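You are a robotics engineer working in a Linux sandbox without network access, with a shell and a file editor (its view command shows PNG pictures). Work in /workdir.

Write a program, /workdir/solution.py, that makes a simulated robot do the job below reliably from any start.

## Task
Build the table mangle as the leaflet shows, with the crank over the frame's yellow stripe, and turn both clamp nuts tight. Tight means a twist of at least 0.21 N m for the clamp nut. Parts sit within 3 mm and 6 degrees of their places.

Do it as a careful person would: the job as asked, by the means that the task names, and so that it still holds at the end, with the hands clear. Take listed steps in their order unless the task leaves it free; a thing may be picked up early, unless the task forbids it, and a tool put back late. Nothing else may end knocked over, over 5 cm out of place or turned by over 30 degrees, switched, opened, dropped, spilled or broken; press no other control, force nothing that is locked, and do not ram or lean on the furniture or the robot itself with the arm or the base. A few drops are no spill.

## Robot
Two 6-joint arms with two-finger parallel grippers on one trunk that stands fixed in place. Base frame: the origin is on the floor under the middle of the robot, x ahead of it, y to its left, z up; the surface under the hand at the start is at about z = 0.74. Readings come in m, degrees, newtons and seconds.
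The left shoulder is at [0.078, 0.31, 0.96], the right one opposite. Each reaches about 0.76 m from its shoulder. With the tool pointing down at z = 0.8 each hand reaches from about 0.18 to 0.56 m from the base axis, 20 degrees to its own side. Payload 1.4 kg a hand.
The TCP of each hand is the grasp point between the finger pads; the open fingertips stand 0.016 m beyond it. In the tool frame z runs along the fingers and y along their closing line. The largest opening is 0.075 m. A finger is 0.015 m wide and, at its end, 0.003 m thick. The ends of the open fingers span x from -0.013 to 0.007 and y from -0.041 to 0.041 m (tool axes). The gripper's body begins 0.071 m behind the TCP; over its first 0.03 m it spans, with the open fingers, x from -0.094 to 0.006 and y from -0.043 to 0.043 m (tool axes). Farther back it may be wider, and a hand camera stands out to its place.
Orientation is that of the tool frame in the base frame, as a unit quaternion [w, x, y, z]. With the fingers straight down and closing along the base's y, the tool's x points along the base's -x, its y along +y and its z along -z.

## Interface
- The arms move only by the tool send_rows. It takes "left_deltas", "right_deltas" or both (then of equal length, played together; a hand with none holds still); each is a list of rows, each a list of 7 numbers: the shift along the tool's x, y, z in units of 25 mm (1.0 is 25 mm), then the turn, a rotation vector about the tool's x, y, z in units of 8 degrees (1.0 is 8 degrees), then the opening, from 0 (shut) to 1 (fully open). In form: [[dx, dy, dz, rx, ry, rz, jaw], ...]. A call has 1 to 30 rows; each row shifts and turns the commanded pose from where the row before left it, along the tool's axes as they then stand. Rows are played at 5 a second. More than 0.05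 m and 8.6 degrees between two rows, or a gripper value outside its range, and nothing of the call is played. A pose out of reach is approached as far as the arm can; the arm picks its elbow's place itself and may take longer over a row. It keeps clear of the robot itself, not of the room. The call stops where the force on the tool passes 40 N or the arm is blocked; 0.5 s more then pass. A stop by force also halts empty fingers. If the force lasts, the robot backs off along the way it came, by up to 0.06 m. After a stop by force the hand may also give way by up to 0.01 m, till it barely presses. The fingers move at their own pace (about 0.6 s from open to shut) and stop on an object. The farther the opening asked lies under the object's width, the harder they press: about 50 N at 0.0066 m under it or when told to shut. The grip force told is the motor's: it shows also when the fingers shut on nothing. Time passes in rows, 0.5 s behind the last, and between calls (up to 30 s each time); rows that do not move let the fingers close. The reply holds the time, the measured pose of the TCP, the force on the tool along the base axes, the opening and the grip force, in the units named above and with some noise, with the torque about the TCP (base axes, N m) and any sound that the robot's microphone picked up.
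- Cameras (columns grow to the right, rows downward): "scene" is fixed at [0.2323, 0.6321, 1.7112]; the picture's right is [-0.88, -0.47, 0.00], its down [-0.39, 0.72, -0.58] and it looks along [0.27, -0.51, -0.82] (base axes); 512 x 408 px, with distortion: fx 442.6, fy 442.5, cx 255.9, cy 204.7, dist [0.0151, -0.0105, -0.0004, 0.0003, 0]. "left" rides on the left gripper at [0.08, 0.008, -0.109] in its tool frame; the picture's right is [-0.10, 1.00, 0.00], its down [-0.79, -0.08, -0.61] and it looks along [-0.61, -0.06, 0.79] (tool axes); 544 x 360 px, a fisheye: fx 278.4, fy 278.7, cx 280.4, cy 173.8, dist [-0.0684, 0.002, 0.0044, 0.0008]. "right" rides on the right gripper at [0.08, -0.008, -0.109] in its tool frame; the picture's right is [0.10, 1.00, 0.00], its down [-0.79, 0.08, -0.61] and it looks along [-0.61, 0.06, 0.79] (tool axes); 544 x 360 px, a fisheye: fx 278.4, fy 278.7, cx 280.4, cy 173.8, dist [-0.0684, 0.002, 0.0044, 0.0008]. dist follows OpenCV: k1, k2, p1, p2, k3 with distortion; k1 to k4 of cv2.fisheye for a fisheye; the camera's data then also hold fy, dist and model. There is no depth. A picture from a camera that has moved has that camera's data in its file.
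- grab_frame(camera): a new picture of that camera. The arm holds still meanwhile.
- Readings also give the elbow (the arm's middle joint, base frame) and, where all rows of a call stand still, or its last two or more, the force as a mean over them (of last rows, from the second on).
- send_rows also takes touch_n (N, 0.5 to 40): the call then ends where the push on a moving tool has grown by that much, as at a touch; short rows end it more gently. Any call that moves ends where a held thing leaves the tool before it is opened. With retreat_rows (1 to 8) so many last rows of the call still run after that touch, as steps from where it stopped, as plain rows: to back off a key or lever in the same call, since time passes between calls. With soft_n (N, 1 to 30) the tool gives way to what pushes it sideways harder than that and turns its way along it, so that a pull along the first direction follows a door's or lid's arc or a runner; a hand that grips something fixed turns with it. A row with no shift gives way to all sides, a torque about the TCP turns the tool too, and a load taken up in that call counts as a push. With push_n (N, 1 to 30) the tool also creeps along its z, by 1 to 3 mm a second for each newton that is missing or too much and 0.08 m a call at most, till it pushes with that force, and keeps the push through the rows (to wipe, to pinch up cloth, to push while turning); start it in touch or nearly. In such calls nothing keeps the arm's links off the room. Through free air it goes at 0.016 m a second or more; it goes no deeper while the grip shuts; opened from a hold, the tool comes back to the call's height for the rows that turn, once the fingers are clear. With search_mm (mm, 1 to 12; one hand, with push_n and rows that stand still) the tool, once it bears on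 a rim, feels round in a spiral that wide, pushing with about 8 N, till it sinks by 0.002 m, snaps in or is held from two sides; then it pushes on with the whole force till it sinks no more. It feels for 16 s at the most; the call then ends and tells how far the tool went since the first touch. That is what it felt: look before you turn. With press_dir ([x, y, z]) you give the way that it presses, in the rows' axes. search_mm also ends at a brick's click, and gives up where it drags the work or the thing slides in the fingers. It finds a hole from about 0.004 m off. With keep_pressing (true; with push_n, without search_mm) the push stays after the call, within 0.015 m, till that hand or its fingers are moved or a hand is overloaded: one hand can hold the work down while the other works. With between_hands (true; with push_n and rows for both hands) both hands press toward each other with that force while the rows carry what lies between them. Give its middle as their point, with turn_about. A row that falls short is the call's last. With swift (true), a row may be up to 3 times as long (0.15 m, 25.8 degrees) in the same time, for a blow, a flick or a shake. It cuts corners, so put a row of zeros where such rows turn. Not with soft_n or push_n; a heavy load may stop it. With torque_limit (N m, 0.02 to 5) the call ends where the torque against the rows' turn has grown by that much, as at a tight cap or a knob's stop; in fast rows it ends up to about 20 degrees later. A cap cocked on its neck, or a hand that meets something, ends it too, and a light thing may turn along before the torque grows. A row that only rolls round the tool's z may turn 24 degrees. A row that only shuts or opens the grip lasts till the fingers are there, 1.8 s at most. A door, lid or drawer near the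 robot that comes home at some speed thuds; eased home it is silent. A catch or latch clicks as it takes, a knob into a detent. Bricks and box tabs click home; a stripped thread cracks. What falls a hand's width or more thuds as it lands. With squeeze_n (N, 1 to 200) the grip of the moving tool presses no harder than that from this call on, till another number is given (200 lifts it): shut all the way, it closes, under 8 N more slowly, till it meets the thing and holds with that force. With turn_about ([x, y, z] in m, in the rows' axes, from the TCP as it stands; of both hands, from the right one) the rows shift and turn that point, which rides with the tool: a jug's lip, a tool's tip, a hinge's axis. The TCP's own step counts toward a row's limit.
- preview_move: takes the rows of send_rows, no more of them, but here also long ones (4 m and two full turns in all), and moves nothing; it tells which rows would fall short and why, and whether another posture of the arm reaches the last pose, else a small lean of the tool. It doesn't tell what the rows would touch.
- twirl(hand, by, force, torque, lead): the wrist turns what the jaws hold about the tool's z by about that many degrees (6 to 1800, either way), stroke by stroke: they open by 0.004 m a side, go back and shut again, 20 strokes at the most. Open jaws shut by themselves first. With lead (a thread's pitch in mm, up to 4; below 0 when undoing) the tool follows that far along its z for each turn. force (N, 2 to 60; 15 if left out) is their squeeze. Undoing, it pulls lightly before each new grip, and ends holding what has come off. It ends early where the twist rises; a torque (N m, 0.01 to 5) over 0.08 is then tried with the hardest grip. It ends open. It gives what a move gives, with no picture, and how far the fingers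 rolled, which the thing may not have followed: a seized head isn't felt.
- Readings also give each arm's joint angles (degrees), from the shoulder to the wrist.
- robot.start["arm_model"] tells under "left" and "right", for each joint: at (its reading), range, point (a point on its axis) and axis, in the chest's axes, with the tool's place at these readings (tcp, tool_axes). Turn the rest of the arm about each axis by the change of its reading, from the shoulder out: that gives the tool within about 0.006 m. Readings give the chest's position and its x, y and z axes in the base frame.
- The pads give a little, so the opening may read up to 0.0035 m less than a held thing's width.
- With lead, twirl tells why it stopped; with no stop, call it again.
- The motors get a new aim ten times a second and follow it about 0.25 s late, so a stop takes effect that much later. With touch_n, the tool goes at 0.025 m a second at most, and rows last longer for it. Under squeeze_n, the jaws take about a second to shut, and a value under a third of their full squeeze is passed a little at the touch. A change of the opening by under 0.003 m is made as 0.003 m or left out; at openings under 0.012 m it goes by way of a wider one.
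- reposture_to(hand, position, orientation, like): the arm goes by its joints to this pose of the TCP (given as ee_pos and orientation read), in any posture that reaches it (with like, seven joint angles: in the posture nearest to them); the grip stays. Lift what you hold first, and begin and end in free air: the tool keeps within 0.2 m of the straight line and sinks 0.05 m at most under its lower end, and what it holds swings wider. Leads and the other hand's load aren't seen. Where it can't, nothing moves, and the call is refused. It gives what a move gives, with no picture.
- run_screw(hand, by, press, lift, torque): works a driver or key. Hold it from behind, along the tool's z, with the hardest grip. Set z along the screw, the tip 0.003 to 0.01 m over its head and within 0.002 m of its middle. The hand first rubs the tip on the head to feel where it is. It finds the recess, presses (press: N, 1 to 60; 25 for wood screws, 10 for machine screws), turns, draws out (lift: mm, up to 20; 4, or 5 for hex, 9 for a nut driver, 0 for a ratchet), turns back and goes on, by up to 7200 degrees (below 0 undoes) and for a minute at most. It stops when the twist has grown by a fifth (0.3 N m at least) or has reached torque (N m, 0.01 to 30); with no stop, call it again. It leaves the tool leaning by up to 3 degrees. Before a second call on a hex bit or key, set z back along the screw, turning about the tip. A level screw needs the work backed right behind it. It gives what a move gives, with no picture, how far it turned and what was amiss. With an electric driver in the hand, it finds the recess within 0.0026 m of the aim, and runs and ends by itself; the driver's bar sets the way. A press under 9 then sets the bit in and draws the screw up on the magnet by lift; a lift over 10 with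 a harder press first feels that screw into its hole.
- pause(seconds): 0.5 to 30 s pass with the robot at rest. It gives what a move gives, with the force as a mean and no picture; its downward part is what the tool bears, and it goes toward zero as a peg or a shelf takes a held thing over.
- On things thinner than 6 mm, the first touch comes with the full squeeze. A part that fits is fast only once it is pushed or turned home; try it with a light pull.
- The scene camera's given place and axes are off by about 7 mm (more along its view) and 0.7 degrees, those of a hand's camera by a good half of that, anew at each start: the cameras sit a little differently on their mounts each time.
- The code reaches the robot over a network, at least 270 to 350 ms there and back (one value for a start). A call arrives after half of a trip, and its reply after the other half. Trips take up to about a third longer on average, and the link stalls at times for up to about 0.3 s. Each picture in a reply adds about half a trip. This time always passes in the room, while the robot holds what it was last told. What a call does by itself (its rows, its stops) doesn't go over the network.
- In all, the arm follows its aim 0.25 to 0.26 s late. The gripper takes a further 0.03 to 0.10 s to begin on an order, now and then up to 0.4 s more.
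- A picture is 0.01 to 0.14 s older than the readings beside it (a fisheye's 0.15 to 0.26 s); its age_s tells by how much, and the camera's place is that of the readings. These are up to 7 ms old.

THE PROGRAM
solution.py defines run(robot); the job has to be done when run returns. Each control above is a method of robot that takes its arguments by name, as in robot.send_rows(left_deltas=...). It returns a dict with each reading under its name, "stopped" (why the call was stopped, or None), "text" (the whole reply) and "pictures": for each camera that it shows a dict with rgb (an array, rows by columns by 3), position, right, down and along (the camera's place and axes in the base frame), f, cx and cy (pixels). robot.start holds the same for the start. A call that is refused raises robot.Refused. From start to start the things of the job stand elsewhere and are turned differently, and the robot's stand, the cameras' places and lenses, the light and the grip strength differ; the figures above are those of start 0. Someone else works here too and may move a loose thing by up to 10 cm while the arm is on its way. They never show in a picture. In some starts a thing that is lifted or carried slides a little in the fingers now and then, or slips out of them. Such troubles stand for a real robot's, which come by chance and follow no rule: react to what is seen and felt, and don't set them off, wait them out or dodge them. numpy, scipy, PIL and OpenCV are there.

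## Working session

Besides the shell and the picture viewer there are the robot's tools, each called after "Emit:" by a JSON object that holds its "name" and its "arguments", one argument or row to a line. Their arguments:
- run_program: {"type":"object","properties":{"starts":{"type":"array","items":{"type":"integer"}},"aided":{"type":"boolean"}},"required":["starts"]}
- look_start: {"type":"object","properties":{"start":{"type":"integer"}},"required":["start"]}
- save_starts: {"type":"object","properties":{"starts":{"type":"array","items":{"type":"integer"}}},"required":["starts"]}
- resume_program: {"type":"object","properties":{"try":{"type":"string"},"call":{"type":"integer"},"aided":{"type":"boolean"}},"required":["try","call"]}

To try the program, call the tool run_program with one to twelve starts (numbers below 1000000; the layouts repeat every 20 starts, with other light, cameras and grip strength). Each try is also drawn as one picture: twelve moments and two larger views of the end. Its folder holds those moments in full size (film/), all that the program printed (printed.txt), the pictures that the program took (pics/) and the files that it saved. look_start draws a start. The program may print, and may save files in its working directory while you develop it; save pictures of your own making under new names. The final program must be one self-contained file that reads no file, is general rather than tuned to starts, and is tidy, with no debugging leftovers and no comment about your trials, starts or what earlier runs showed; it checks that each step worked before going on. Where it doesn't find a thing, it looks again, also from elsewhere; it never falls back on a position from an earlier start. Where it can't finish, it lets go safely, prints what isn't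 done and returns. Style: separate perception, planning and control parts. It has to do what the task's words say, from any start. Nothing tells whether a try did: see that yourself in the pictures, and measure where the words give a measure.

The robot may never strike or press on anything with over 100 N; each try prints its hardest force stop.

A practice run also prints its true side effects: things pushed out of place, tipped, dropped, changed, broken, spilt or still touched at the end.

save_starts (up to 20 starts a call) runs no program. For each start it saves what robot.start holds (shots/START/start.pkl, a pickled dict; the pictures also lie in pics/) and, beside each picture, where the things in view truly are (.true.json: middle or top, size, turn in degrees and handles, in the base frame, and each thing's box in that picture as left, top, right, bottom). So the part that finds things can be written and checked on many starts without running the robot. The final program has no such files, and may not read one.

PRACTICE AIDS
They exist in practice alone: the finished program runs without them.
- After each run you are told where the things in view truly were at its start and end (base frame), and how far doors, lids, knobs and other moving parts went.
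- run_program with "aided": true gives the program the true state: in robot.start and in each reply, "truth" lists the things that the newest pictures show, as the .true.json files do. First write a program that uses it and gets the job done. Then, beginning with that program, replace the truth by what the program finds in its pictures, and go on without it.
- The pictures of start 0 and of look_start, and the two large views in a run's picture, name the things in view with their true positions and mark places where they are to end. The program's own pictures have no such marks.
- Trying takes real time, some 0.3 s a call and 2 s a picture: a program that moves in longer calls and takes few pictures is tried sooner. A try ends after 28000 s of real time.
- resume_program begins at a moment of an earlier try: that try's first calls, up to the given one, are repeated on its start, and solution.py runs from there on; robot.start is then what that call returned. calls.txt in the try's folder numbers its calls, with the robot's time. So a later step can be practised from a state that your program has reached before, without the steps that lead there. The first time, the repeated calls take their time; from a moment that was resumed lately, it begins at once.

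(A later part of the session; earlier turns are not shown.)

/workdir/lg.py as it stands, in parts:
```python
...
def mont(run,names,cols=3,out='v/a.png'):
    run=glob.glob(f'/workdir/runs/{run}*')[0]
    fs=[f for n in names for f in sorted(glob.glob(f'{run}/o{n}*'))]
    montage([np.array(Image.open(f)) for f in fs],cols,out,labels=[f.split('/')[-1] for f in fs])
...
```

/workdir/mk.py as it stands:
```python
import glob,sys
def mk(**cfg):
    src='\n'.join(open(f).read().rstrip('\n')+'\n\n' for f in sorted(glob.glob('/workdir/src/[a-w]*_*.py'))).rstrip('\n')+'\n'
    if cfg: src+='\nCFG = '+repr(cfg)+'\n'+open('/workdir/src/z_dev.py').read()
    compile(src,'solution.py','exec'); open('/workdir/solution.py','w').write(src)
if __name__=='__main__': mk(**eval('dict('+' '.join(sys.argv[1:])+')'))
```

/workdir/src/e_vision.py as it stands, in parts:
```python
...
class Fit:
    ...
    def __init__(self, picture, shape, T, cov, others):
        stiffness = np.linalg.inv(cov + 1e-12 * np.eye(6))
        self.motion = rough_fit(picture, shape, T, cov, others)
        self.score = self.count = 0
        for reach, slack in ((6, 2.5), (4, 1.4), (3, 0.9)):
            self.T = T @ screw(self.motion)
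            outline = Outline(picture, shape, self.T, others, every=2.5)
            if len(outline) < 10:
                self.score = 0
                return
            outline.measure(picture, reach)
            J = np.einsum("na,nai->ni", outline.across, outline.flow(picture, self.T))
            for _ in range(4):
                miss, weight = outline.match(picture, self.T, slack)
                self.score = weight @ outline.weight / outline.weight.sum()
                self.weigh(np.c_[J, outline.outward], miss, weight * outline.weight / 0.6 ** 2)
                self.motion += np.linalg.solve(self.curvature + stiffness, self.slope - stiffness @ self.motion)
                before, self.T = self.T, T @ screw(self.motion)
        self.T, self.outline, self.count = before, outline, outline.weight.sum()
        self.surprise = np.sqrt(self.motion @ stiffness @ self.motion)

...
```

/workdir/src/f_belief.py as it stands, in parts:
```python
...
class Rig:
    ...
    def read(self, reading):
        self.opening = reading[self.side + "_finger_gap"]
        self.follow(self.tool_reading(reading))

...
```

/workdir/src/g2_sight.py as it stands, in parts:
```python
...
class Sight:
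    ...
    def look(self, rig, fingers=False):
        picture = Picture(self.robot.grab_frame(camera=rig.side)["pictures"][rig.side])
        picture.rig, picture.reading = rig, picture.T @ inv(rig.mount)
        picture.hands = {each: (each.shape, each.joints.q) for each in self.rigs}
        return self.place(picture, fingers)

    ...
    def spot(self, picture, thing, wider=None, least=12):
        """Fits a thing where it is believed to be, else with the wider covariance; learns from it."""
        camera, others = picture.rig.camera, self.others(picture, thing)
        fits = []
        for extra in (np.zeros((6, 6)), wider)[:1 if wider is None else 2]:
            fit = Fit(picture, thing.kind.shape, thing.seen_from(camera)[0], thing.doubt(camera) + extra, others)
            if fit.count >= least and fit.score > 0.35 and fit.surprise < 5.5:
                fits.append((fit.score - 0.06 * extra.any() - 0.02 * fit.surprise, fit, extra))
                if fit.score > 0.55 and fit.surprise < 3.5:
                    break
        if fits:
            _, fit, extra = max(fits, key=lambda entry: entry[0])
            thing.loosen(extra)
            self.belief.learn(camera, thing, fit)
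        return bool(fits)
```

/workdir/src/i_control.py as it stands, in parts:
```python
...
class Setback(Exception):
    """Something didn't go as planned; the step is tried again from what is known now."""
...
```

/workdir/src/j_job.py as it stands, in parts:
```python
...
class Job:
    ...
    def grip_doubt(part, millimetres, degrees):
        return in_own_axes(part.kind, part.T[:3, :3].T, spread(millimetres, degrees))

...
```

```bash
cd /workdir && cat src/j_job.py src/z_dev.py
```

```text
# ======================================================================================
# The job
# ======================================================================================

# Where the left camera looks from, and its tool's yaw and tilt; the right one mirrors them.
SURVEY_VIEWS = [((0.22, 0.30, 1.12), -35, -5), ((0.27, 0.12, 1.11), -10, 0), ((0.33, 0.24, 1.11), -85, -10),
                ((0.44, 0.38, 1.07), -70, 10), ((0.26, 0.30, 1.10), 45, -5), ((0.20, 0.38, 1.12), 0, -10)]
HAUL_FORCE = 13


def seated(kind, T, seat):
    """The pose at the seat that is nearest to T among those that are as good as the seat itself."""
    if kind.spin is None:
        ways = [seat @ turn for _, turn in variants(kind)]
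        return min(ways, key=lambda way: gap(way, T)[1])
    have, want = T[:3, kind.spin], seat[:3, kind.spin]
    if kind.reversible and have @ want < 0:
        want = -want
    swing = np.cross(have, want)
    return pose(rot(unit(swing) * math.atan2(np.linalg.norm(swing), have @ want)) @ T[:3, :3], seat[:3, 3])


def ends_of(kind):
    return np.array([[kind.ends, 0, 0], [-kind.ends, 0, 0]])


class Job:
    def __init__(self, robot):
        belief = Belief()
        self.arms = [Arm(belief, side, robot.start) for side in SIDES]
        self.drive, self.sight = Drive(robot, self.arms), Sight(robot, belief, self.arms)

    # ---- what is where ----------------------------------------------------------------

    @property
    def frame(self):
        return self.sight.frame

    def parts(self, *kinds):
        return [thing for thing in self.sight.things if thing.kind in kinds]

    def room(self, *without):
        bodies = [thing.body for thing in self.sight.things if thing not in without and not thing.lost]
        return Room(self.sight.ground, bodies if self.frame else [(UNSEEN, np.eye(4))])

    def seat_room(self, kind, F):
        """The frame at F with the parts that go in before this kind."""
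        before = STEPS[:STEPS.index(kind)]
        return Room(self.sight.ground, [(FRAME.shape, F)] + [(k.shape, F @ seat) for k in before for seat in k.seats])

    def share_out_seats(self, F):
        for kind in STEPS:
            parts = sorted(self.parts(kind), key=lambda part: part.pose()[1, 3])
            for part, seat in zip(parts, sorted(kind.seats, key=lambda seat: (F @ seat)[1, 3] - 0.5 * (F @ seat)[0, 3])):
                part.seat = seat

    # ---- moving about -----------------------------------------------------------------

    def other(self, arm):
        return self.arms[1 - self.arms.index(arm)]

    def path_to(self, arm, H):
        other = self.other(arm)
        room = self.room(arm.held).plus(arm_bodies(other, other.joints.q, other.opening) +
                                        [(UPPER_ARM_SHAPE, links(other.side, other.joints.q)[1])])
        load = arm.held and (arm.held.kind.shape, arm.held.T)
        return plan_path(arm, room, arm.aim(H), max(arm.opening, arm.jaw), load)

    def travel(self, arm, H, settle=False):
        """Goes to a pose round whatever is in the way."""
        path = self.path_to(arm, H) or self.withdraw(self.other(arm)) and self.path_to(arm, H)
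        if not path:
            raise Setback(f"no way for the {arm.side} arm")
        self.drive.follow(arm, path, settle)

    def withdraw(self, arm):
        """Takes an idle arm out of the way. Returns whether it has moved."""
        rest = pose(tool_axes(0, 0), (0.27, 0.4 * SIDES[arm.side], 1.02))
        path = gap(arm.hand.pose(), rest)[0] > 0.08 and not arm.held and self.path_to(arm, rest)
        if path:
            self.drive.follow(arm, path)
        return bool(path)

    def rise(self, arm, height):
        self.drive.move(arm, arm.line(shift(z=height) @ arm.hand.pose(), 0.012))

    def survey(self):
        """Looks over the whole table with both hands."""
        pictures = []
        for arm in self.arms:
            arm.jaw, mirror = 0.05, SIDES[arm.side]
            for (x, y, z), yaw, tilt in SURVEY_VIEWS:
                R = tool_axes(mirror * yaw, tilt)
                self.travel(arm, pose(R, (x, mirror * y, z) - R @ arm.mount[:3, 3]))
                pictures.append(self.sight.look(arm, fingers=True))
            self.withdraw(arm)
        self.sight.take_stock(pictures)

    # ---- taking and leaving parts -----------------------------------------------------

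    def take(self, arm, part, planned):
        kind, before = part.kind, part.pose()
        hold = inv(upright(kind, before)) @ planned
        self.withdraw(self.other(arm))
        arm.jaw = kind.width + PLAY_TO_TAKE
        self.travel(arm, shift(z=HOVER) @ planned, settle=True)
        if not self.sight.spot(self.sight.look(arm), part, lying(kind, before, 6, 6)):
            part.lost = True
            raise Setback(f"a {kind.name} isn't where it was")
        H = upright(kind, part.pose()) @ hold
        if np.any(np.greater(gap(H, planned), (0.008, 10))):
            raise Setback(f"a {kind.name} has moved")
        self.drive.move(arm, arm.line(H, 0.006, shift(z=HOVER) @ H), settle=True)
        self.drive.align(arm, H, np.zeros((1, 3)), 1.3 * MM, tries=2)
        if gap(arm.hand.pose(), H)[0] > 4 * MM:
            raise Setback(f"the fingers didn't get round a {kind.name}")
        self.drive.set_jaws({arm: 0.0}, squeeze_n=kind.squeeze)
        if abs(arm.opening - kind.width + MM) > 4 * MM:
            raise Setback(f"the fingers didn't close on a {kind.name}")
        part.hand_over(arm.hand, np.zeros((6, 6)))
        part.T[1, 3] = 0
        part.loosen(self.grip_doubt(part, 0.6, 1.5))
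        arm.held = part
        self.rise(arm, HOVER)

    @staticmethod
    def grip_doubt(part, millimetres, degrees):
        return in_own_axes(part.kind, part.T[:3, :3].T, spread(millimetres, degrees))

    def check_held(self, arm, watcher=None):
        """Sees how the part sits in the fingers."""
        part = arm.held
        part.loosen(self.grip_doubt(part, 0.25, 0.3))
        if arm.opening < part.kind.width - 6 * MM:
            raise Setback(f"a {part.kind.name} slipped out")
        if not self.sight.spot(self.sight.look(watcher or arm), part, self.grip_doubt(part, 4, 7)) and not watcher:
            raise Setback(f"a {part.kind.name} isn't seen in the fingers")

    def let_go(self, arm, parent, rise):
        part = arm.held
        self.drive.relax(arm)
        arm.held = None
        self.drive.set_jaws({arm: part.kind.width + PLAY_TO_LEAVE})
        T = part.pose()
        part.put(parent, inv(parent.pose()) @ T if parent else T,
                 in_own_axes(part.kind, np.eye(3), spread(1.5, np.array([2, 1, 1]) if part.kind.ends > 0.05 else 2.5)))
        self.rise(arm, rise)

    def set_down(self, arm, transfer):
        """Leaves the part on the table."""
        part, spot = arm.held, transfer.site.T
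        self.travel(arm, shift(z=HOVER) @ transfer.leave)
        self.check_held(arm)
        T = seated(part.kind, transfer.leave @ part.T, spot)
        T[2, 3] += TABLE - apply(T, part.kind.shape.corners)[:, 2].min()
        self.lower(arm, T @ inv(part.T), 0.004)
        self.let_go(arm, None, HOVER)
        T = seated(part.kind, part.pose(), pose(rz(heading(part.pose())), (*part.pose()[:2, 3], spot[2, 3])))
        part.put(None, T, lying(part.kind, T, 2, 3))
        part.lost = not self.sight.spot(self.sight.look(arm), part, lying(part.kind, T, 6, 8))

    def lower(self, arm, H, step):
        """Goes straight down to H, and a little further so that the part bears lightly."""
        height = arm.hand.pose()[2, 3] - H[2, 3]
        qs = arm.line(shift(z=-3 * MM) @ H, step, shift(z=height) @ H)
        bearing = np.clip(np.arange(len(qs))[::-1] / 3, 0, 1)
        orders = [arm.order_for(q, bearing=share) for q, share in zip(qs, bearing)]
        stopped = self.drive.play({arm: dithered(orders) + fading(orders[-1], 8, 2.0)})
        if stopped:
            raise Setback(f"the {arm.side} arm was stopped: {stopped}")

    def offset_from_seat(self, part):
        """How far each end of the part is from its place: sideways and upward."""
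        T = inv(self.frame.pose()) @ part.pose()
        miss = apply(T, ends_of(part.kind)) - apply(seated(part.kind, T, part.seat), ends_of(part.kind))
        return np.linalg.norm(miss[:, :2], axis=1).max(), miss[:, 2].max()

    def bring_over(self, arm, transfer):
        """Lines the part up just above where it goes in. Returns the tool's pose with it seated."""
        part, kind = arm.held, arm.held.kind
        entry = kind.entry - part.seat[2, 3]
        for _ in range(3):
            self.check_held(arm)
            H = seated(kind, transfer.leave @ part.T, self.frame.pose() @ part.seat) @ inv(part.T)
            sideways, height = self.offset_from_seat(part)
            if sideways < 0.8 * MM and height < entry + 6 * MM:
                break
            self.drive.align(arm, shift(z=entry + 3.5 * MM) @ H, apply(part.T, ends_of(kind)), 0.7 * MM)
        return H

    def insert(self, arm, transfer):
        """Lowers the part into its seat, and tries again if it catches."""
        part, kind = arm.held, arm.held.kind
        above = shift(z=transfer.site.rise) @ transfer.leave
        self.travel(arm, above, settle=True)
        for _ in range(5):
            self.lower(arm, self.bring_over(arm, transfer), 0.002)
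            self.frame.loosen(lying(FRAME, self.frame.T, 0.2, 0.05))
            self.check_held(arm)
            sideways, height = self.offset_from_seat(part)
            if sideways < 2.8 * MM and height < 2.5 * MM:
                self.let_go(arm, self.frame, transfer.site.rise + 0.015)
                self.sight.spot(self.sight.look(arm), part)
                return
            self.rise(arm, above[2, 3] - arm.hand.pose()[2, 3])
        raise Setback(f"a {kind.name} doesn't go in")

    # ---- the frame --------------------------------------------------------------------

    def pull(self, pull):
        """Slides the frame by its wings."""
        arms = list(pull.grips)
        for arm in self.arms:
            self.withdraw(arm)
        for arm, G in pull.grips.items():
            arm.jaw = WING_PLAY
            self.travel(arm, shift(z=HOVER) @ self.frame.pose() @ G, settle=True)
            self.sight.look(arm)
            self.drive.move(arm, arm.line(self.frame.pose() @ G, 0.008), settle=True)
        self.drive.set_jaws({arm: 0.0 for arm in arms}, squeeze_n=200)
        if all(abs(arm.opening - 0.0135) < 4 * MM for arm in arms):
            self.haul(pull)
        self.drive.set_jaws({arm: WING_PLAY for arm in arms})
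        for arm in arms:
            self.rise(arm, HOVER)
        for arm in arms:
            self.sight.look(arm)

    def haul(self, pull):
        """Pulls back and upward, so that the force passes near the soft joints of the wrists."""
        grips = {arm: inv(self.frame.pose()) @ arm.hand.pose() for arm in pull.grips}
        poses = [T for a, b in zip(pull.poses, pull.poses[1:]) for T in (blend(a, b, 0.5), b)]
        orders = {}
        for arm, G in grips.items():
            ahead = unit(np.gradient([(F @ G)[:3, 3] for F in poses], axis=0))
            qs = [arm.order_for(arm.aim(F @ G), HAUL_FORCE * (way + 0.7 * UP)) for F, way in zip(poses, ahead)]
            orders[arm] = list(np.linspace(arm.order, qs[0], 8)[1:]) + qs + [qs[-1]] * 3
        self.drive.play(orders)
        self.drive.relax(*grips)
        guesses = [arm.hand.pose() @ inv(G) for arm, G in grips.items()]
        T = blend(guesses[0], guesses[-1], 0.5)
        T = pose(rz(heading(T)), (*T[:2, 3], self.frame.T[2, 3]))
        self.frame.put(None, T, lying(FRAME, T, 6, 3))

    def carry(self, part, transfer):
        self.take(transfer.rig, part, transfer.take)
        self.set_down(transfer.rig, transfer)

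    def clear_the_way(self, pulls):
        """Puts each small part where the frame won't pass and from where it can go straight in."""
        F = pulls[-1].poses[-1] if pulls else self.frame.pose()
        swept = [(FRAME.shape, T) for pull in pulls for T in pull.poses] + [(CRANK_ROOM, F)]
        spare = Ground.distances(~Ground.footprint(swept))
        self.share_out_seats(F)
        for part in sorted(self.parts(BLOCK, SPRING, NUT), key=lambda part: part.pose()[0, 3]):
            kind, later = part.kind, self.room(part).plus([(FRAME.shape, F), (CRANK_ROOM, F)])
            seat = seat_site(kind, F, part.seat, self.seat_room(kind, F))
            straight = direct(self.arms, Site(kind, part.pose(), later), seat)
            if straight and straight.cost < 8 and Ground.lookup(spare, part.pose()[:2, 3]) > kind.shape.radius + 0.01:
                continue
            route = plan_route(self.arms, Site(kind, part.pose(), self.room(part)), [seat], later, swept)
            if not route:
                raise Setback(f"no place for a {kind.name}")
            for transfer in route[:-1]:
                self.carry(part, transfer)

    def place_frame(self):
        for _ in range(6):
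            pulls = plan_pulls(self.arms, self.frame.pose(), self.room(self.frame, *self.parts(BLOCK, SPRING, NUT)))
            self.clear_the_way(pulls)
            if not pulls:
                return
            self.pull(pulls[0])

    # ---- the steps --------------------------------------------------------------------

    def fit_part(self, part):
        kind = part.kind
        for _ in range(4):
            seat = seat_site(kind, self.frame.pose(), part.seat, self.seat_room(kind, self.frame.pose()))
            route = plan_route(self.arms, Site(kind, part.pose(), self.room(part)), [seat])
            if not route:
                raise Setback(f"no way to bring a {kind.name}")
            if len(route) == 1:
                self.take(route[0].rig, part, route[0].take)
                return self.insert(route[0].rig, route[0])
            self.carry(part, route[0])

    def build(self):
        if not any(part.parent is self.frame for part in self.sight.things):
            self.place_frame()
        for kind in STEPS:
            for part in self.parts(kind):
                if part.parent is not self.frame:
                    self.fit_part(part)



# ====== DEV HOOKS ======
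import pickle, time, traceback, os, sys
np.set_printoptions(precision=1, suppress=True, linewidth=200)
KINDS = {k.name: k for k in (*STEPS, FRAME, ROLLER_REST, RACK)}; KINDS['mangle frame'] = FRAME; KINDS['mangle top bar'] = BAR
G = globals()

def from_truth(t):
    k = KINDS.get(t['name']); c = np.array(t['centre'], float); R = rz(t['yaw'])
    if k is None: return None, None
    if k in (RACK, ROLLER_REST): return k, pose(R @ rz(90), [*c[:2], .74])
    if k is CRANK_ROLLER: R = R @ rx(-t['tilt']); return k, pose(R, c - R @ [.0325, 0, -.0196])
    if k is PRESSURE_ROLLER: return k, pose(R, c)
    if k is BLOCK: R = R @ rz(90)
    return k, pose(R, c - [0, 0, (k.shape.high[2]) / 2])

def fake_ground(F):
    X, Y = np.mgrid[:Ground.CELLS[0], :Ground.CELLS[1]] * Ground.CELL + Ground.CORNER[:, None, None]; x, y = F[:2, 3]
    tall = (X > x + .17) & (abs(Y - y) < .23)
    return Ground((X > x - .27) & (abs(Y - y) < .62) & (X < x + .3) & ~tall, tall)

class Tap:
    def __init__(s, robot):
        s.robot, s.start, s.Refused, s.n = robot, robot.start, robot.Refused, 0
        s.out = open('log.pkl', 'wb') if CFG.get('log', 1) else None
        s.truth = robot.start.get('truth'); s.time = robot.start.get('time', 0); s.dump(('start', {}, robot.start))
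    def dump(s, x):
        if s.out: pickle.dump(x, s.out); s.out.flush()
    def __getattr__(s, name):
        def call(**kw):
            rep = getattr(s.robot, name)(**kw); s.n += 1
            s.dump((name, kw, rep if name == 'grab_frame' else {k: v for k, v in rep.items() if k != 'pictures'}))
            s.time = rep.get('time', s.time)
            if rep.get('truth'): s.truth = rep['truth']
            if rep.get('stopped'): say('STOPPED', rep['stopped'])
            if name != 'grab_frame':
                extra = [l for l in rep['text'].split('\n') if not l.startswith(('left_', 'right_', 'time', 'chest', 'truth')) and 'joints allow' not in l and l.strip()]
                if extra: say('TEXT', ' | '.join(extra)[:300])
            return rep
        return call

TAP = None
DEVLOG = open('dev.txt', 'w')
def say(*a):
    print(f'[{TAP.n} {TAP.time:.0f}s]', *a, flush=True, file=DEVLOG)
    if a[0] in ('SETBACK', 'STOPPED', 'end, cpu', 'NOTE'): print(f'[{TAP.n} {TAP.time:.0f}s]', *[str(x)[:90] for x in a], flush=True)

class Saver(pickle.Pickler):
    def persistent_id(s, o):
        if isinstance(o, Tap): return 'TAP'
        if isinstance(o, Kind): return 'K' + o.name
        if isinstance(o, type) and G.get(o.__name__) is o and o.__module__ == Job.__module__: return 'C' + o.__name__
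class Loader(pickle.Unpickler):
    def persistent_load(s, k): return TAP if k == 'TAP' else KINDS[k[1:]] if k[0] == 'K' else G[k[1:]]

def checkpoint(job, why):
    job.drive.reply = {k: v for k, v in job.drive.reply.items() if k != 'pictures'}
    if CFG.get('log', 1):
        with open(f'ck{TAP.n}.pkl', 'wb') as f: Saver(f).dump(job)
    say('=====', why)

def hook(cls, name):
    def deco(fn):
        orig = getattr(cls, name)
        setattr(cls, name, lambda *a, **k: fn(orig, *a, **k))
    return deco

def nm(x): return x.kind.name if isinstance(x, Thing) else x.side if isinstance(x, Rig) else x.name if isinstance(x, Kind) else ''
def mm(x): return np.asarray(x) * ([1e3] * 3 + [57.3] * 3)[:len(x)]

def overlay(pic, shape, T, others, path):
    p = pic.project(apply(T, shape.corners)); lo = np.clip(p.min(0) - 25, 0, pic.size - 40).astype(int); hi = np.clip(p.max(0) + 25, lo + 40, pic.size).astype(int)
    s = float(np.clip(640 / (hi - lo).max(), 1, 5))
    im = (255 * (pic.rgb[lo[1]:hi[1], lo[0]:hi[0]] / 255) ** .8).astype('u1'); im = cv2.resize(im, None, fx=s, fy=s, interpolation=cv2.INTER_CUBIC)
    o = Outline(pic, shape, T, others, every=3)
    for q, c in zip(o.pixels - lo, o.crease): cv2.circle(im, tuple(np.round(((q + .5) * s - .5) * 16).astype(int).tolist()), 13, (0, 255, 255) if c else (255, 0, 255), -1, cv2.LINE_AA, 4)
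    cv2.imwrite(path, im[..., ::-1], [cv2.IMWRITE_JPEG_QUALITY, 92])

LASTFIT = []
@hook(Fit, '__init__')
def _(orig, self, *a, **k):
    orig(self, *a, **k); LASTFIT.append(self)

QUIET = [False]
@hook(Sight, 'spot')
def _(orig, self, picture, thing, *a, **k):
    LASTFIT.clear(); ok = orig(self, picture, thing, *a, **k)
    if QUIET[0] or (thing is self.frame and (LASTFIT[0].count < 60 or ok and LASTFIT[0].surprise < 3 and not CFG.get('verbose'))): return ok
    txt = ' / '.join(f'sc {f.score:.2f} n {f.count:.0f} su {getattr(f, "surprise", -1):.1f} mo {mm(f.motion)}' for f in LASTFIT)
    err = ''
    if TAP.truth and thing.kind is not CRANK_ROLLER:
        c = apply(thing.pose(), thing.kind.shape.middle); d = [c - t['centre'] for t in TAP.truth if KINDS.get(t['name']) is thing.kind]
        if d: err = f'vs truth {mm(min(d, key=np.linalg.norm))}'
    say('  spot', picture.rig.side[0], thing.kind.name, ok, txt, err)
    if CFG.get('log', 1): overlay(picture, thing.kind.shape, thing.seen_from(picture.rig.camera)[0], self.others(picture, thing), f'o{TAP.n:03d}_{thing.kind.name.split()[-1]}.jpg')
    return ok

def traced(name, ck=False):
    @hook(Job, name)
    def _(orig, self, *a, **k):
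        what = ' '.join([name, *filter(None, map(nm, a))])
        checkpoint(self, what) if ck else say(what)
        return orig(self, *a, **k)
for name in ('place_frame', 'fit_part', 'pull', 'carry', 'tighten'):
    if hasattr(Job, name): traced(name, True)
for name in ('take', 'set_down', 'insert', 'let_go', 'haul'): traced(name)

@hook(Job, 'offset_from_seat')
def _(orig, self, part):
    r = orig(self, part); T = inv(self.frame.pose()) @ part.pose()
    say('  offset', mm(r), 'ends', *mm(apply(T, ends_of(part.kind)) - apply(seated(part.kind, T, part.seat), ends_of(part.kind)))[:2] if 0 else (apply(T, ends_of(part.kind)) - apply(seated(part.kind, T, part.seat), ends_of(part.kind))) * 1e3)
    return r

@hook(Drive, 'set_jaws')
def _(orig, self, openings, **k):
    orig(self, openings, **k)
    say('  jaws', *[f'{a.side} {a.opening * 1e3:.1f} F {self.reply[a.side + "_grip_force"]}' for a in openings])

@hook(Drive, 'align')
def _(orig, self, arm, H, points, *a, **k):
    n = TAP.n; orig(self, arm, H, points, *a, **k)
    say('  align', TAP.n - n, 'calls, miss', *(apply(arm.hand.pose(), points) - apply(H, points)) * 1e3)

@hook(Setback, '__init__')
def _(orig, self, *a): orig(self, *a); say('SETBACK', *a)

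def truth_stock(self, pictures):
    seen = {}
    for t in TRUTHS:
        seen[t['name'], tuple(np.round(t['centre'], 2))] = t
    L = []
    for t in seen.values():
        k, T = from_truth(t)
        if k and not any(k is k2 and gap(T, T2)[0] < .015 for k2, T2 in L): L.append((k, T))
    for k, T in L:
        th = self.add(k, T, lying(k, T, 1 if k is FRAME else 3, .5 if k is FRAME else 3))
        if k is FRAME: self.frame = th; self.ground = fake_ground(T)
    now = {r: forward(r.side, r.joints.q) for r in self.rigs}
    QUIET[0] = True
    for p in pictures:
        self.place(p)
        for th in self.things:
            if th is not self.frame: self.spot(p, th)
    QUIET[0] = False
    for r in self.rigs: r.follow(now[r]); say('offsets', r.joints.offsets)
    for th, (k, T) in zip(self.things, L): say('  ', k.name, th.pose()[:3, 3] * 1e3, mm(unscrew(inv(T) @ th.pose())))

TRUTHS = []
@hook(Sight, 'look')
def _(orig, self, *a, **k):
    p = orig(self, *a, **k); TRUTHS.extend(TAP.truth or []); return p

def run(robot):
    global TAP
    TAP = Tap(robot); TRUTHS.extend(TAP.truth or [])
    if CFG.get('truth'): Sight.take_stock = truth_stock
    try:
        if CFG.get('ck'):
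            job = Loader(open(CFG['ck'], 'rb')).load(); TAP.n = int(CFG['ck'].split('ck')[-1][:-4]); job.drive.reply = robot.start
        else:
            job = Job(TAP)
        exec(CFG['do'], G, dict(job=job, robot=TAP))
    except Exception:
        print("\n".join(f"{f.name}:{f.lineno} {f.line[:90]}" for f in traceback.extract_tb(sys.exc_info()[2])[2:] if f.name not in ("_", "<lambda>"))[-700:], repr(sys.exc_info()[1])[:300])
    say('end, cpu', round(time.process_time()))
```

```bash
cd /workdir && ls runs/019_start0 | head -80 | tr '\n' ' '; tail -30 runs/019_start0/dev.txt | cut -c1-220; cat lg.py
```

```text
calls.txt ck113.pkl ck141.pkl ck177.pkl ck207.pkl film film.png log.pkl o117_pan.jpg o125_pan.jpg o128_frame.jpg o128_pan.jpg o130_pan.jpg o137_pan.jpg o141_pan.jpg o144_roller.jpg o153_roller.jpg o159_roller.jpg o165_roller.jpg o173_frame.jpg o173_roller.jpg o177_roller.jpg o180_roller.jpg o189_roller.jpg o195_roller.jpg o197_roller.jpg o203_roller.jpg o207_roller.jpg o209_block.jpg o216_block.jpg pics printed.txt solution.py from lib import *
def load(run):
    run=glob.glob(f'/workdir/runs/{run}*')[0]; f=open(run+'/log.pkl','rb'); L=[]
    while True:
        try: L.append(pickle.load(f))
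        except EOFError: return L
def brief(L,a,b,sides=('left','right')):
    for i in range(a,min(b,len(L))):
        name,kw,r=L[i]
        if name=='grab_frame': print(i,'pic',kw['camera']); continue
        o={k:v for k,v in kw.items() if 'deltas' not in k}
        print(i,name[:4],[len(kw.get(s+'_deltas',[])) for s in SIDES],o or '',f"{r['time']:.0f}s",*[f"{s[0]} {(np.array(r[s+'_ee_pos'])*1e3).round(1)} F{np.array(r[s+'_ft_force']).round(0)} M{np.array(r[s+'_wrist_torque'])} g{r[s+'_finger_gap']*1e3:.1f}" for s in sides if s+'_deltas' in kw],r['stopped'] or '')
def mont(run,names,cols=3,out='v/a.png'):
    run=glob.glob(f'/workdir/runs/{run}*')[0]
    fs=[f for n in names for f in sorted(glob.glob(f'{run}/o{n}*'))]
    montage([np.array(Image.open(f)) for f in fs],cols,out,labels=[f.split('/')[-1] for f in fs])
def raw(L,idx,cols=2,s=1.3,out='v/a.png',gamma=.8):
    montage([(255*(np.array(list(L[i][2]['pictures'].values())[0]['rgb'])/255.)**gamma).astype('u1') for i in idx],cols,out,s,labels=idx)
def orders(L,side,a,b,T0):
    """nominal commanded pose after each call a..b-1 from T0"""
    out={}
    T=T0.copy()
    for i in range(a,b):
        for r in L[i][1].get(side+'_deltas',[]): T=T@pose(rot(np.radians(np.array(r[3:6])*8)),np.array(r[:3])*.025)
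        out[i]=T.copy()
    return outtail: cannot open 'runs/019_start0/dev.txt' for reading: No such file or directory
```

```bash
cd /workdir && python - <<'E'
import re
p='src/j_job.py'; s=open(p).read()
s=s.replace('''        if not self.sight.spot(self.sight.look(watcher or arm), part, self.grip_doubt(part, 4, 7)) and not watcher:
            raise Setback(f"a {part.kind.name} isn't seen in the fingers")
''','''        return self.sight.spot(self.sight.look(watcher or arm), part, self.grip_doubt(part, 4, 7))
''')
open(p,'w').write(s)
p='src/g2_sight.py'; s=open(p).read()
s=s.replace('''            if fit.count >= least and fit.score > 0.35 and fit.surprise < 5.5:''','''            expected = fit.score > 0.25 and fit.surprise < 3 and not extra.any()
            if fit.count >= least and (expected or fit.score > 0.35 and fit.surprise < 5.5):''')
open(p,'w').write(s)
E
grep -n "surprise" src/e_vision.py; sed -i 's/self.score = self.count = 0/self.score = self.count = self.surprise = 0/' src/e_vision.py; python mk.py "ck='/workdir/runs/019_start0/ck207.pkl',do='job.build()'"
```

```text
229:        self.surprise = np.sqrt(self.motion @ stiffness @ self.motion)
```

Emit:
{"name": "resume_program", "arguments": {
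  "try": "019_start0",
  "call": 207,
  "aided": true
}}

```text
start 0: the program ran to its end; ended at 1247 s after 207 calls; force stops 0; side effects: wj board0 is still touched; picture: runs/020_start0/film.png
truly, at the start (base frame, m): mangle frame middle [0.555, 0.059, 0.836], turned -93.0 degrees; crank roller middle [0.548, 0.279, 0.759], turned 8.0 degrees; pressure roller middle [0.503, 0.362, 0.766], turned 8.0 degrees; drip pan middle [0.616, 0.486, 0.75], turned 22.0 degrees; mangle top bar middle [0.573, -0.191, 0.766], turned 5.0 degrees; bearing block middle [0.343, 0.248, 0.753], turned 43.0 degrees; feed board middle [0.515, -0.384, 0.758], turned 12.0 degrees; rubber spring middle [0.488, -0.118, 0.748], turned -55.0 degrees; bearing block middle [0.359, 0.038, 0.753], turned -136.0 degrees; feed board middle [0.499, -0.311, 0.758], turned 12.0 degrees; rubber spring middle [0.426, 0.033, 0.748], turned 116.0 degrees; clamp nut middle [0.371, -0.098, 0.747], turned -85.0 degrees; clamp nut middle [0.327, -0.163, 0.747], turned -124.0 degrees; ribbed board middle [0.497, -0.301, 0.747], turned -78.0 degrees; roller rest middle [0.508, 0.327, 0.754], turned -82.0 degrees
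truly, at the end (base frame, m): mangle frame middle [0.431, 0.034, 0.836], turned -89.0 degrees; crank roller middle [0.415, 0.002, 0.81], turned -89.0 degrees; pressure roller middle [0.431, 0.035, 0.86], turned -89.0 degrees; drip pan middle [0.43, 0.035, 0.762], turned -89.0 degrees; mangle top bar middle [0.573, -0.191, 0.766], turned 5.0 degrees; bearing block middle [0.433, -0.075, 0.885], turned 91.0 degrees; feed board middle [0.491, 0.032, 0.847], turned 91.0 degrees; rubber spring middle [0.433, -0.075, 0.898], turned -60.0 degrees; bearing block middle [0.429, 0.144, 0.885], turned -89.0 degrees; feed board middle [0.499, -0.311, 0.758], turned 12.0 degrees; rubber spring middle [0.43, 0.144, 0.898], turned 145.0 degrees; clamp nut middle [0.35, 0.499, 0.747], turned -4.0 degrees; clamp nut middle [0.325, -0.524, 0.747], turned 169.0 degrees; ribbed board middle [0.497, -0.301, 0.747], turned -78.0 degrees; roller rest middle [0.508, 0.327, 0.754], turned -82.0 degrees; leaflet middle [0.847, 0.034, 0.873], turned -86.0 degrees
[414 1247s] SETBACK a feed board doesn't go in
build:1745 self.fit_part(part)
fit_part:1736 return self.insert(route[0].rig, route[0])
insert:1656 raise Setback(f"a {kind.name} doesn't go in") Setback("a feed board doesn't go in")
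[414 1247s] end, cpu 12
```

```bash
cd /workdir; cut -c1-200 runs/020_start0/dev.txt | grep -v "^\[[0-9]* [0-9]*s\] TEXT" | tail -130
```

```text
[223 664s]   offset [ 0.9 40.5] ends [ 0.7  0.5 40.5] [ 0.4  0.5 40.5]
[228 684s]   align 5 calls, miss [-1.  -0.7  1.1] [-1.  -0.7  1.1]
[231 692s]   spot l bearing block True sc 0.42 n 43 su 0.5 mo [-0.1 -0.  -0.1  0.1  0.1  0. ] / sc 0.20 n 44 su 2.4 mo [ 2.4  1.7  7.8 -0.2 -8.3 -0.3] vs truth [ 1.2 -0.2  0.9]
[231 692s]   offset [2.2 2.4] ends [-0.2  2.2  2.1] [-0.2  2.2  2.4]
[231 692s] let_go left frame
[233 696s]   jaws left 30.5 F 0.0
[235 698s]   spot l bearing block True sc 0.54 n 55 su 1.9 mo [-0.1  0.1 -2.6 -1.3 -1.5 -0.1] vs truth [ 2.3  0.3 -0.3]
[235 698s] ===== fit_part bearing block
[235 698s] take left bearing block
[238 708s]   spot l bearing block True sc 0.80 n 106 su 0.7 mo [-0.2  0.2 -0.7 -0.   0.  -0.1] vs truth [ 1.2 -0.1 -0.6]
[239 714s]   align 0 calls, miss [ 0.1 -1.1  0.3]
[240 716s]   jaws left 24.8 F 28.5
[241 718s] insert left
[244 729s]   spot l bearing block True sc 0.57 n 94 su 0.7 mo [ 0.6 -0.1  0.1 -0.4 -0.4  0.3] vs truth [ 0.2 -0.1 -0.4]
[244 729s]   offset [ 2. 44.] ends [-1.9  0.6 43.8] [-1.5  0.6 44. ]
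[246 738s]   align 2 calls, miss [ 0.3  0.  -0.1] [ 0.3  0.  -0.1]
[247 738s]   spot l bearing block True sc 0.53 n 93 su 0.5 mo [ 0.2 -0.1 -0.2 -0.2 -0.2 -0.1] / sc 0.54 n 93 su 0.2 mo [ 0.4 -0.3 -0.6 -0.6  0.7 -0.4] vs truth [ 0.5 -0.1 -0.3]
[247 738s]   offset [ 0.2 40.1] ends [ 0.2 -0.  40.1] [ 0.1 -0.  39.9]
[250 747s]   spot l bearing block True sc 0.49 n 56 su 0.4 mo [ 0.   0.  -0.  -0.1  0.2 -0. ] / sc 0.50 n 68 su 0.6 mo [-0.5 -1.1  0.5 -2.4  0.  -2.5] vs truth [ 0.1 -0.1 -1.3]
[250 747s]   offset [1.6 0.1] ends [0.2 1.6 0.1] [ 0.1  1.6 -0.1]
[250 747s] let_go left frame
[252 751s]   jaws left 30.7 F 0.0
[254 753s]   spot l bearing block True sc 0.74 n 78 su 0.5 mo [-0.7  0.   0.2  0.4  0.1 -0.2] vs truth [-0.6 -0.1 -0. ]
[254 753s] ===== fit_part rubber spring
[254 753s] take right rubber spring
[257 763s]   spot r rubber spring True sc 0.61 n 78 su 1.1 mo [ 0.4 -1.   0.9  0.1 -0.2 -0. ] vs truth [1.4 0.3 0.8]
[260 777s]   align 2 calls, miss [ 0.  -0.5  0.5]
[261 780s]   jaws right 17.3 F 9.2
[262 781s] insert right
[266 794s]   spot r rubber spring True sc 0.46 n 71 su 2.8 mo [ 0.3  0.3  0.3  3.7 -2.   0. ] / sc 0.40 n 52 su 3.5 mo [  1.3   2.3   1.9 -20.4  13.3   0. ] vs truth [-1.6  0.  -0.7]
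[266 794s]   offset [ 1.9 25.6] ends [ 1.1 -1.6 25.6] [ 1.1 -1.6 25.6]
[271 815s]   align 5 calls, miss [-0.7  0.8 -0.2] [-0.7  0.8 -0.2]
[272 815s]   spot r rubber spring True sc 0.52 n 70 su 1.2 mo [ 0.2  0.1 -0.1  0.8 -0.4  0. ] / sc 0.54 n 66 su 0.4 mo [ 0.4  0.7 -0.3  2.3 -0.1  0. ] vs truth [-1.8  0.2  0.2]
[272 815s]   offset [ 0.2 22.5] ends [-0.1 -0.2 22.5] [-0.1 -0.2 22.5]
[274 821s]   spot r rubber spring True sc 0.46 n 57 su 0.8 mo [ 0.2  0.3 -0.1  0.3  0.2  0. ] / sc 0.34 n 58 su 2.7 mo [  0.6   1.6   0.3 -11.7  15.   -0. ] vs truth [-1.1 -0.5 -0.2]
[274 821s]   offset [3.8 9.2] ends [-1.5  3.5  9.2] [-1.5  3.5  9.2]
[276 823s]   spot r rubber spring True sc 0.51 n 68 su 0.5 mo [-0.   0.1 -0.1 -0.  -0.2  0. ] / sc 0.52 n 67 su 0.3 mo [ 0.3  0.4 -0.3 -0.2 -1.5  0. ] vs truth [-1.7 -0.2 -0.2]
[276 823s]   offset [ 0.8 19.1] ends [ 0.3  0.7 19.1] [ 0.3  0.7 19.1]
[278 828s]   spot r rubber spring True sc 0.43 n 52 su 0.6 mo [ 0.1  0.2 -0.   0.   0.1  0. ] / sc 0.29 n 58 su 2.6 mo [  0.2   0.5   0.9 -15.2  10.2   0. ] vs truth [-1.  -0.  -0.5]
[278 828s]   offset [3.6 8.9] ends [-0.9  3.5  8.9] [-0.9  3.5  8.9]
[280 830s]   spot r rubber spring True sc 0.56 n 66 su 0.4 mo [ 0.1  0.1 -0.1  0.1 -0.1  0. ] vs truth [-0.8  0.  -0.8]
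[280 830s]   offset [ 3.8 22.6] ends [-0.9  3.6 22.6] [-0.9  3.6 22.6]
[282 839s]   align 2 calls, miss [ 0.3 -0.   1. ] [ 0.3 -0.   1. ]
[283 839s]   spot r rubber spring True sc 0.57 n 66 su 0.4 mo [-0.   0.1 -0.1 -0.  -0.1  0. ] vs truth [-0.6  0.3 -0.4]
[283 839s]   offset [ 0.7 24. ] ends [-0.2  0.7 24. ] [-0.2  0.7 24. ]
[285 845s]   spot r rubber spring True sc 0.39 n 54 su 1.8 mo [-0.5  0.2  0.2 -0.  -0.   0. ] / sc 0.22 n 31 su 2.1 mo [-3.  -5.9  5.2 -1.8  0.3 -0. ] vs truth [-0.7  0.5 -0.9]
[285 845s]   offset [2.2 1.5] ends [-1.4  1.7  1.5] [-1.4  1.7  1.5]
[285 845s] let_go right frame
[287 848s]   jaws right 23.2 F 0.0
[289 850s]   spot r rubber spring True sc 0.49 n 69 su 1.7 mo [-0.4 -1.4 -0.8 -3.3  0.6 -0. ] vs truth [-0.5  0.1  0. ]
[289 850s] ===== fit_part rubber spring
[289 850s] take left rubber spring
[292 861s]   spot l rubber spring True sc 0.63 n 78 su 0.8 mo [-0.1  0.   0.8 -0.1  0.1  0. ] vs truth [-0.6 -0.9  0.7]
[294 871s]   align 1 calls, miss [-0.5 -0.4 -0.2]
[295 873s]   jaws left 16.8 F 9.1
[296 875s] insert left
[300 888s]   spot l rubber spring True sc 0.46 n 60 su 2.5 mo [ 0.  -0.2 -1.6  1.8 -2.7 -0. ] / sc 0.46 n 58 su 0.8 mo [-0.3 -0.5 -2.1  2.  -4.4 -0. ] vs truth [-0.5 -0.4 -0.6]
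[300 888s]   offset [ 0.7 26.7] ends [-0.6  0.1 26.7] [-0.6  0.1 26.7]
[301 893s]   align 1 calls, miss [0.4 0.5 0.4] [0.4 0.5 0.4]
[302 893s]   spot l rubber spring True sc 0.51 n 60 su 0.8 mo [-0.  -0.1 -0.2  0.3 -0.4 -0. ] / sc 0.50 n 57 su 1.0 mo [ 1.  -0.1  0.2 -4.6 -5.5  0. ] vs truth [ 0.1  0.3 -0.8]
[302 893s]   offset [ 0.4 23.4] ends [-0.3  0.2 23.4] [-0.3  0.2 23.4]
[304 899s]   spot l rubber spring True sc 0.34 n 28 su 1.1 mo [ 0.1 -0.   0.4 -0.2 -0.2  0. ] / sc 0.41 n 31 su 1.7 mo [ 1.6  0.3  2.3 -9.6  5.8 -0. ] vs truth [-0.1  0.3 -0.5]
[304 899s]   offset [0.2 1.8] ends [-0.2  0.1  1.8] [-0.2  0.1  1.8]
[304 899s] let_go left frame
[306 903s]   jaws left 22.7 F 0.0
[308 905s]   spot l rubber spring True sc 0.54 n 57 su 2.1 mo [ 0.6  0.8  1.2 -1.5  4.4  0. ] vs truth [-2.6  0.3  1.2]
[308 905s] ===== fit_part feed board
[308 905s] take right feed board
[311 916s]   spot r feed board True sc 0.78 n 167 su 2.4 mo [ 0.1  0.8  1.7 -0.2  0.1 -0. ] vs truth [ 1.3 -0.8 -1. ]
[314 930s]   align 2 calls, miss [-1.4  0.9 -0.7]
[315 931s]   jaws right 43.0 F 49.9
[316 933s] insert right
[321 950s]   spot r frame True sc 0.46 n 205 su 4.8 mo [2.4 3.1 0.6 0.1 0.4 0.7] / sc 0.48 n 206 su 1.8 mo [2.5 3.2 0.6 0.1 0.4 0.7] vs truth [ 1.9 -3.4  0.9]
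[321 950s]   spot r feed board True sc 0.45 n 183 su 1.7 mo [ 1.5  0.3  0.9  0.6 -0.3  0.1] / sc 0.43 n 182 su 0.9 mo [ 0.7  0.5  3.7  0.4 -1.1  0. ] vs truth [ 1.4  0.5 -0.6]
[321 950s]   offset [ 4.2 21.8] ends [-3.2  0.6 21.8] [-3.2 -2.6 19.9]
[323 959s]   align 2 calls, miss [-0.1  0.2  0.7] [-0.   0.2  0.8]
[324 959s]   spot r feed board True sc 0.59 n 183 su 1.7 mo [-0.4  0.2  0.4 -0.   0.1 -0. ] vs truth [ 0.5  0.5 -1.1]
[324 959s]   offset [ 1.9 17. ] ends [ 1.   1.6 15.7] [ 1.   0.9 17. ]
[329 979s]   align 5 calls, miss [-0.4 -0.5  0. ] [-0.5 -0.5  0.7]
[330 979s]   spot r feed board True sc 0.56 n 181 su 1.2 mo [-0.1  0.   0.2  0.1 -0.3 -0.1] vs truth [-0.2  0.5 -1. ]
[330 979s]   offset [ 1.4 15.6] ends [ 1.   0.9 15.2] [ 1.   0.3 15.6]
[335 1000s]   align 5 calls, miss [-2.2  0.1 -1.1] [-0.9  0.1 -1.4]
[337 1004s]   spot r feed board True sc 0.61 n 185 su 1.5 mo [-0.1 -0.1  0.2  0.1  0.4 -0.1] vs truth [ 0.3  0.1 -0.9]
[337 1004s]   offset [ 5.  13.7] ends [-0.5  4.9 13.7] [-0.5  3.4 13.5]
[339 1006s]   spot r feed board True sc 0.58 n 184 su 0.3 mo [-0.   0.1  0.  -0.   0.   0. ] vs truth [ 0.6  0.8 -0.3]
[339 1006s]   offset [ 5.2 25.4] ends [-1.   5.1 25.4] [-1.   3.8 24.9]
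[344 1027s]   align 5 calls, miss [-0.2  1.2 -1.4] [-0.1  1.2 -1.5]
[345 1027s]   spot r feed board True sc 0.62 n 181 su 1.6 mo [ 0.1 -0.   0.1  0.  -0.5 -0.1] vs truth [ 0.5  0.5 -0.9]
[345 1027s]   offset [ 1.6 13.8] ends [-0.7  1.4 13.8] [-0.7  1.3 13.3]
[350 1047s]   align 5 calls, miss [-0.9  0.1 -0.7] [-0.8  0.1 -1.5]
[351 1047s]   spot r feed board True sc 0.60 n 181 su 1.1 mo [ 0.  -0.1  0.2 -0.1 -0.3 -0.1] vs truth [ 0.9  0.7 -0.9]
[351 1047s]   offset [ 1.3 13.8] ends [ 0.9  0.9 13.8] [ 0.9  0.6 13.3]
[352 1052s]   align 1 calls, miss [ 0.1  0.6 -0.3] [0.1 0.6 0.4]
[354 1057s]   spot r feed board True sc 0.62 n 182 su 1.9 mo [-0.1  0.  -0.   0.   0.6 -0. ] vs truth [ 1.4 -0.6 -1.2]
[354 1057s]   offset [ 3.7 13.4] ends [ 0.1  3.7 13.4] [ 0.1  2.6 13.4]
[356 1058s]   spot r feed board True sc 0.62 n 183 su 0.2 mo [-0.  0. -0. -0.  0. -0.] vs truth [ 0.7 -0.6  0.2]
[356 1058s]   offset [ 3.8 23.8] ends [-0.1  3.8 23.6] [-0.1  2.6 23.8]
[361 1079s]   align 5 calls, miss [-0.9 -0.4 -1.2] [-1.3 -0.4 -1. ]
[362 1079s]   spot r feed board True sc 0.60 n 181 su 1.2 mo [ 0.  -0.   0.1  0.  -0.3 -0. ] vs truth [ 0.1  0.9 -0.9]
[362 1079s]   offset [ 1.9 13.8] ends [ 1.6  1.  13.8] [ 1.6  0.5 13.4]
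[367 1100s]   align 5 calls, miss [-0.3  0.8  2.2] [-1.   0.8  2. ]
[368 1100s]   spot r feed board True sc 0.60 n 180 su 0.9 mo [ 0.  -0.   0.1 -0.1 -0.3 -0. ] vs truth [ 0.1  1.2 -1.2]
[368 1100s]   offset [ 1.5 16.4] ends [ 0.5  1.4 16.4] [ 0.5  0.5 16.2]
[373 1120s]   align 5 calls, miss [-0.5 -0.5 -1.5] [-0.2 -0.5 -1.5]
[375 1125s]   spot r feed board True sc 0.60 n 181 su 1.0 mo [-0.   0.   0.1  0.1  0.3  0. ] vs truth [ 0.4  0.1 -1.1]
[375 1125s]   offset [ 3.1 13.6] ends [-0.3  3.1 13.6] [-0.3  1.6 13.4]
[377 1126s]   spot r feed board True sc 0.60 n 181 su 0.3 mo [ 0.  -0.  -0.   0.1  0.  -0. ] vs truth [ 0.7  0.5 -0.1]
[377 1126s]   offset [ 1.7 15. ] ends [ 1.1  0.3 13.9] [ 1.1 -1.3 15. ]
[382 1147s]   align 5 calls, miss [-0.4  1.5 -1. ] [-0.1  1.5 -0.9]
[383 1147s]   spot r feed board True sc 0.60 n 180 su 0.6 mo [-0.   0.1  0.1  0.  -0.2  0. ] vs truth [ 0.3  0.6 -0.5]
[383 1147s]   offset [ 1.5 14.3] ends [-0.8  1.1 13.7] [-0.8  1.3 14.3]
[388 1168s]   align 5 calls, miss [1.3 0.6 1.4] [1.4 0.6 1.3]
[389 1168s]   spot r feed board True sc 0.59 n 183 su 1.3 mo [ 0.1  0.   0.2  0.  -0.4 -0. ] vs truth [ 0.6  0.9 -1.2]
[389 1168s]   offset [ 2.7 16.7] ends [-0.2  2.5 16.7] [-0.2  2.7 16. ]
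[391 1176s]   align 2 calls, miss [-0.1  0.4  0.4] [-0.2  0.4  0.6]
[393 1181s]   spot r feed board True sc 0.60 n 182 su 1.3 mo [-0.1 -0.   0.   0.   0.4 -0. ] vs truth [ 0.5  0.3 -1.2]
[393 1181s]   offset [ 3.  13.4] ends [-0.6  3.  13.4] [-0.6  1.9 13.3]
[395 1183s]   spot r feed board True sc 0.60 n 182 su 0.3 mo [-0.  -0.1  0.   0.1  0.  -0. ] vs truth [ 1.2  0.2 -0.8]
[395 1183s]   offset [ 1.5 20.3] ends [ 0.4  1.5 19.2] [ 0.4  0.4 20.3]
[400 1203s]   align 5 calls, miss [-3.2 -0.4 -1.5] [-2.8 -0.4 -0.3]
[401 1203s]   spot r feed board True sc 0.57 n 179 su 1.1 mo [ 0.  -0.2  0.  -0.2 -0.3 -0.1] vs truth [ 0.4  0.7 -0.7]
[401 1203s]   offset [ 2.7 14.4] ends [ 1.8 -1.8 13.3] [ 1.8 -2.1 14.4]
[406 1224s]   align 5 calls, miss [ 0.1 -1.1  0.2] [-0.5 -1.1  1.1]
[407 1224s]   spot r feed board True sc 0.57 n 182 su 0.7 mo [-0.   0.1  0.1 -0.1 -0.1  0.1] vs truth [ 0.7  0.4 -1.3]
[407 1224s]   offset [ 1.2 15.8] ends [ 1.1  0.6 14.6] [ 1.1  0.3 15.8]
[411 1241s]   align 4 calls, miss [-0.2 -0.2  0.4] [ 0.1 -0.2  0.9]
[413 1246s]   spot r feed board True sc 0.61 n 181 su 1.5 mo [-0.   0.1  0.   0.1  0.4  0. ] vs truth [ 0.7  0.7 -1.2]
[413 1246s]   offset [ 3.1 13.5] ends [-0.2  3.1 13.5] [-0.2  2.  13.4]
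[414 1247s] SETBACK a feed board doesn't go in
[414 1247s] end, cpu 12
```

View /workdir/runs/020_start0/film.png

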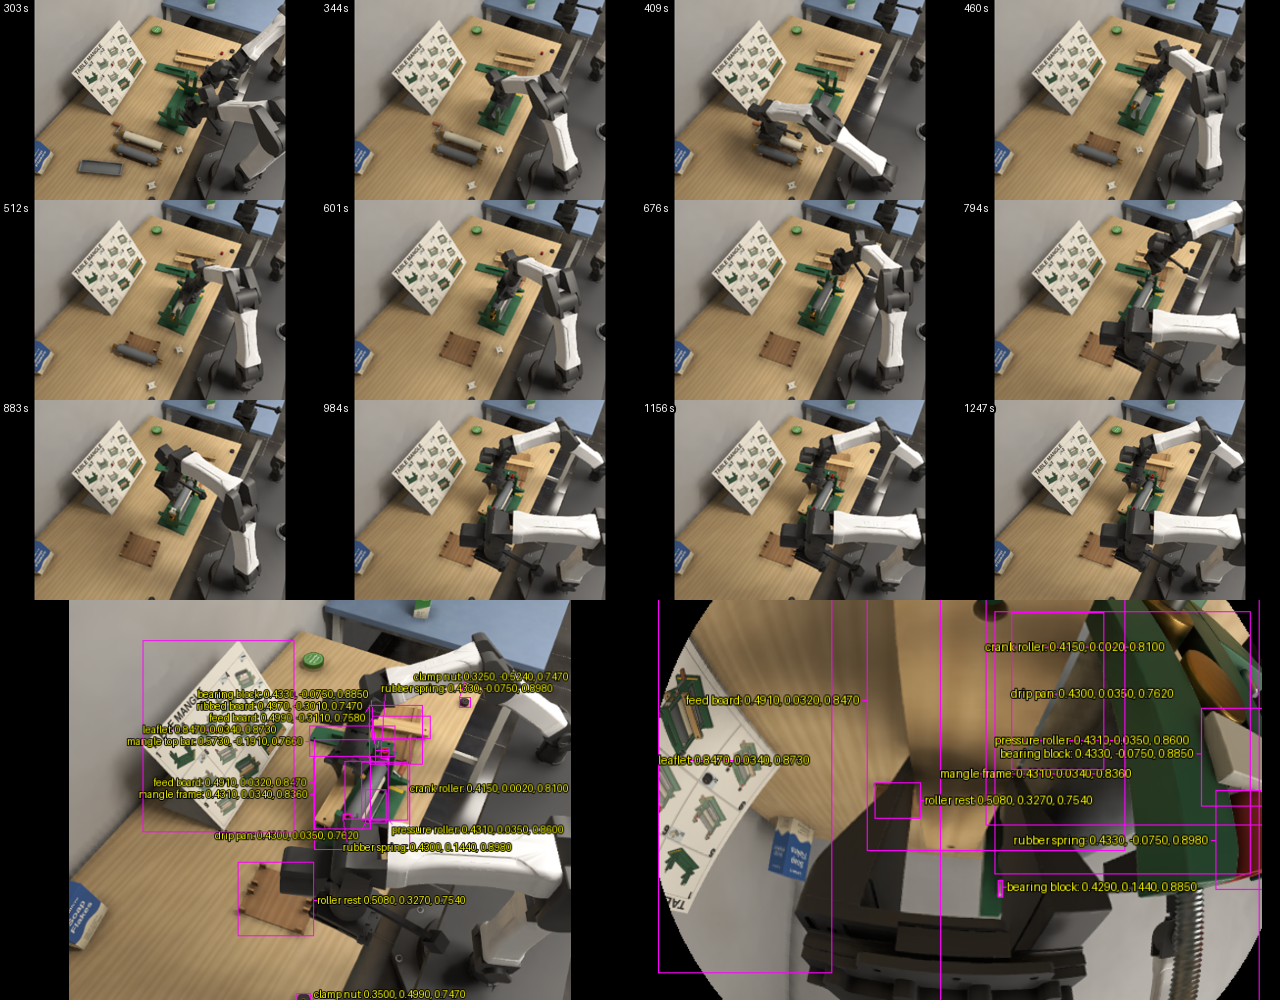

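```bash
cd /workdir && python - <<'E'
from lg import *
mont('020',['321_frame','321_board','337_board','413_board'],2)
E
```

```text
(no output)
```

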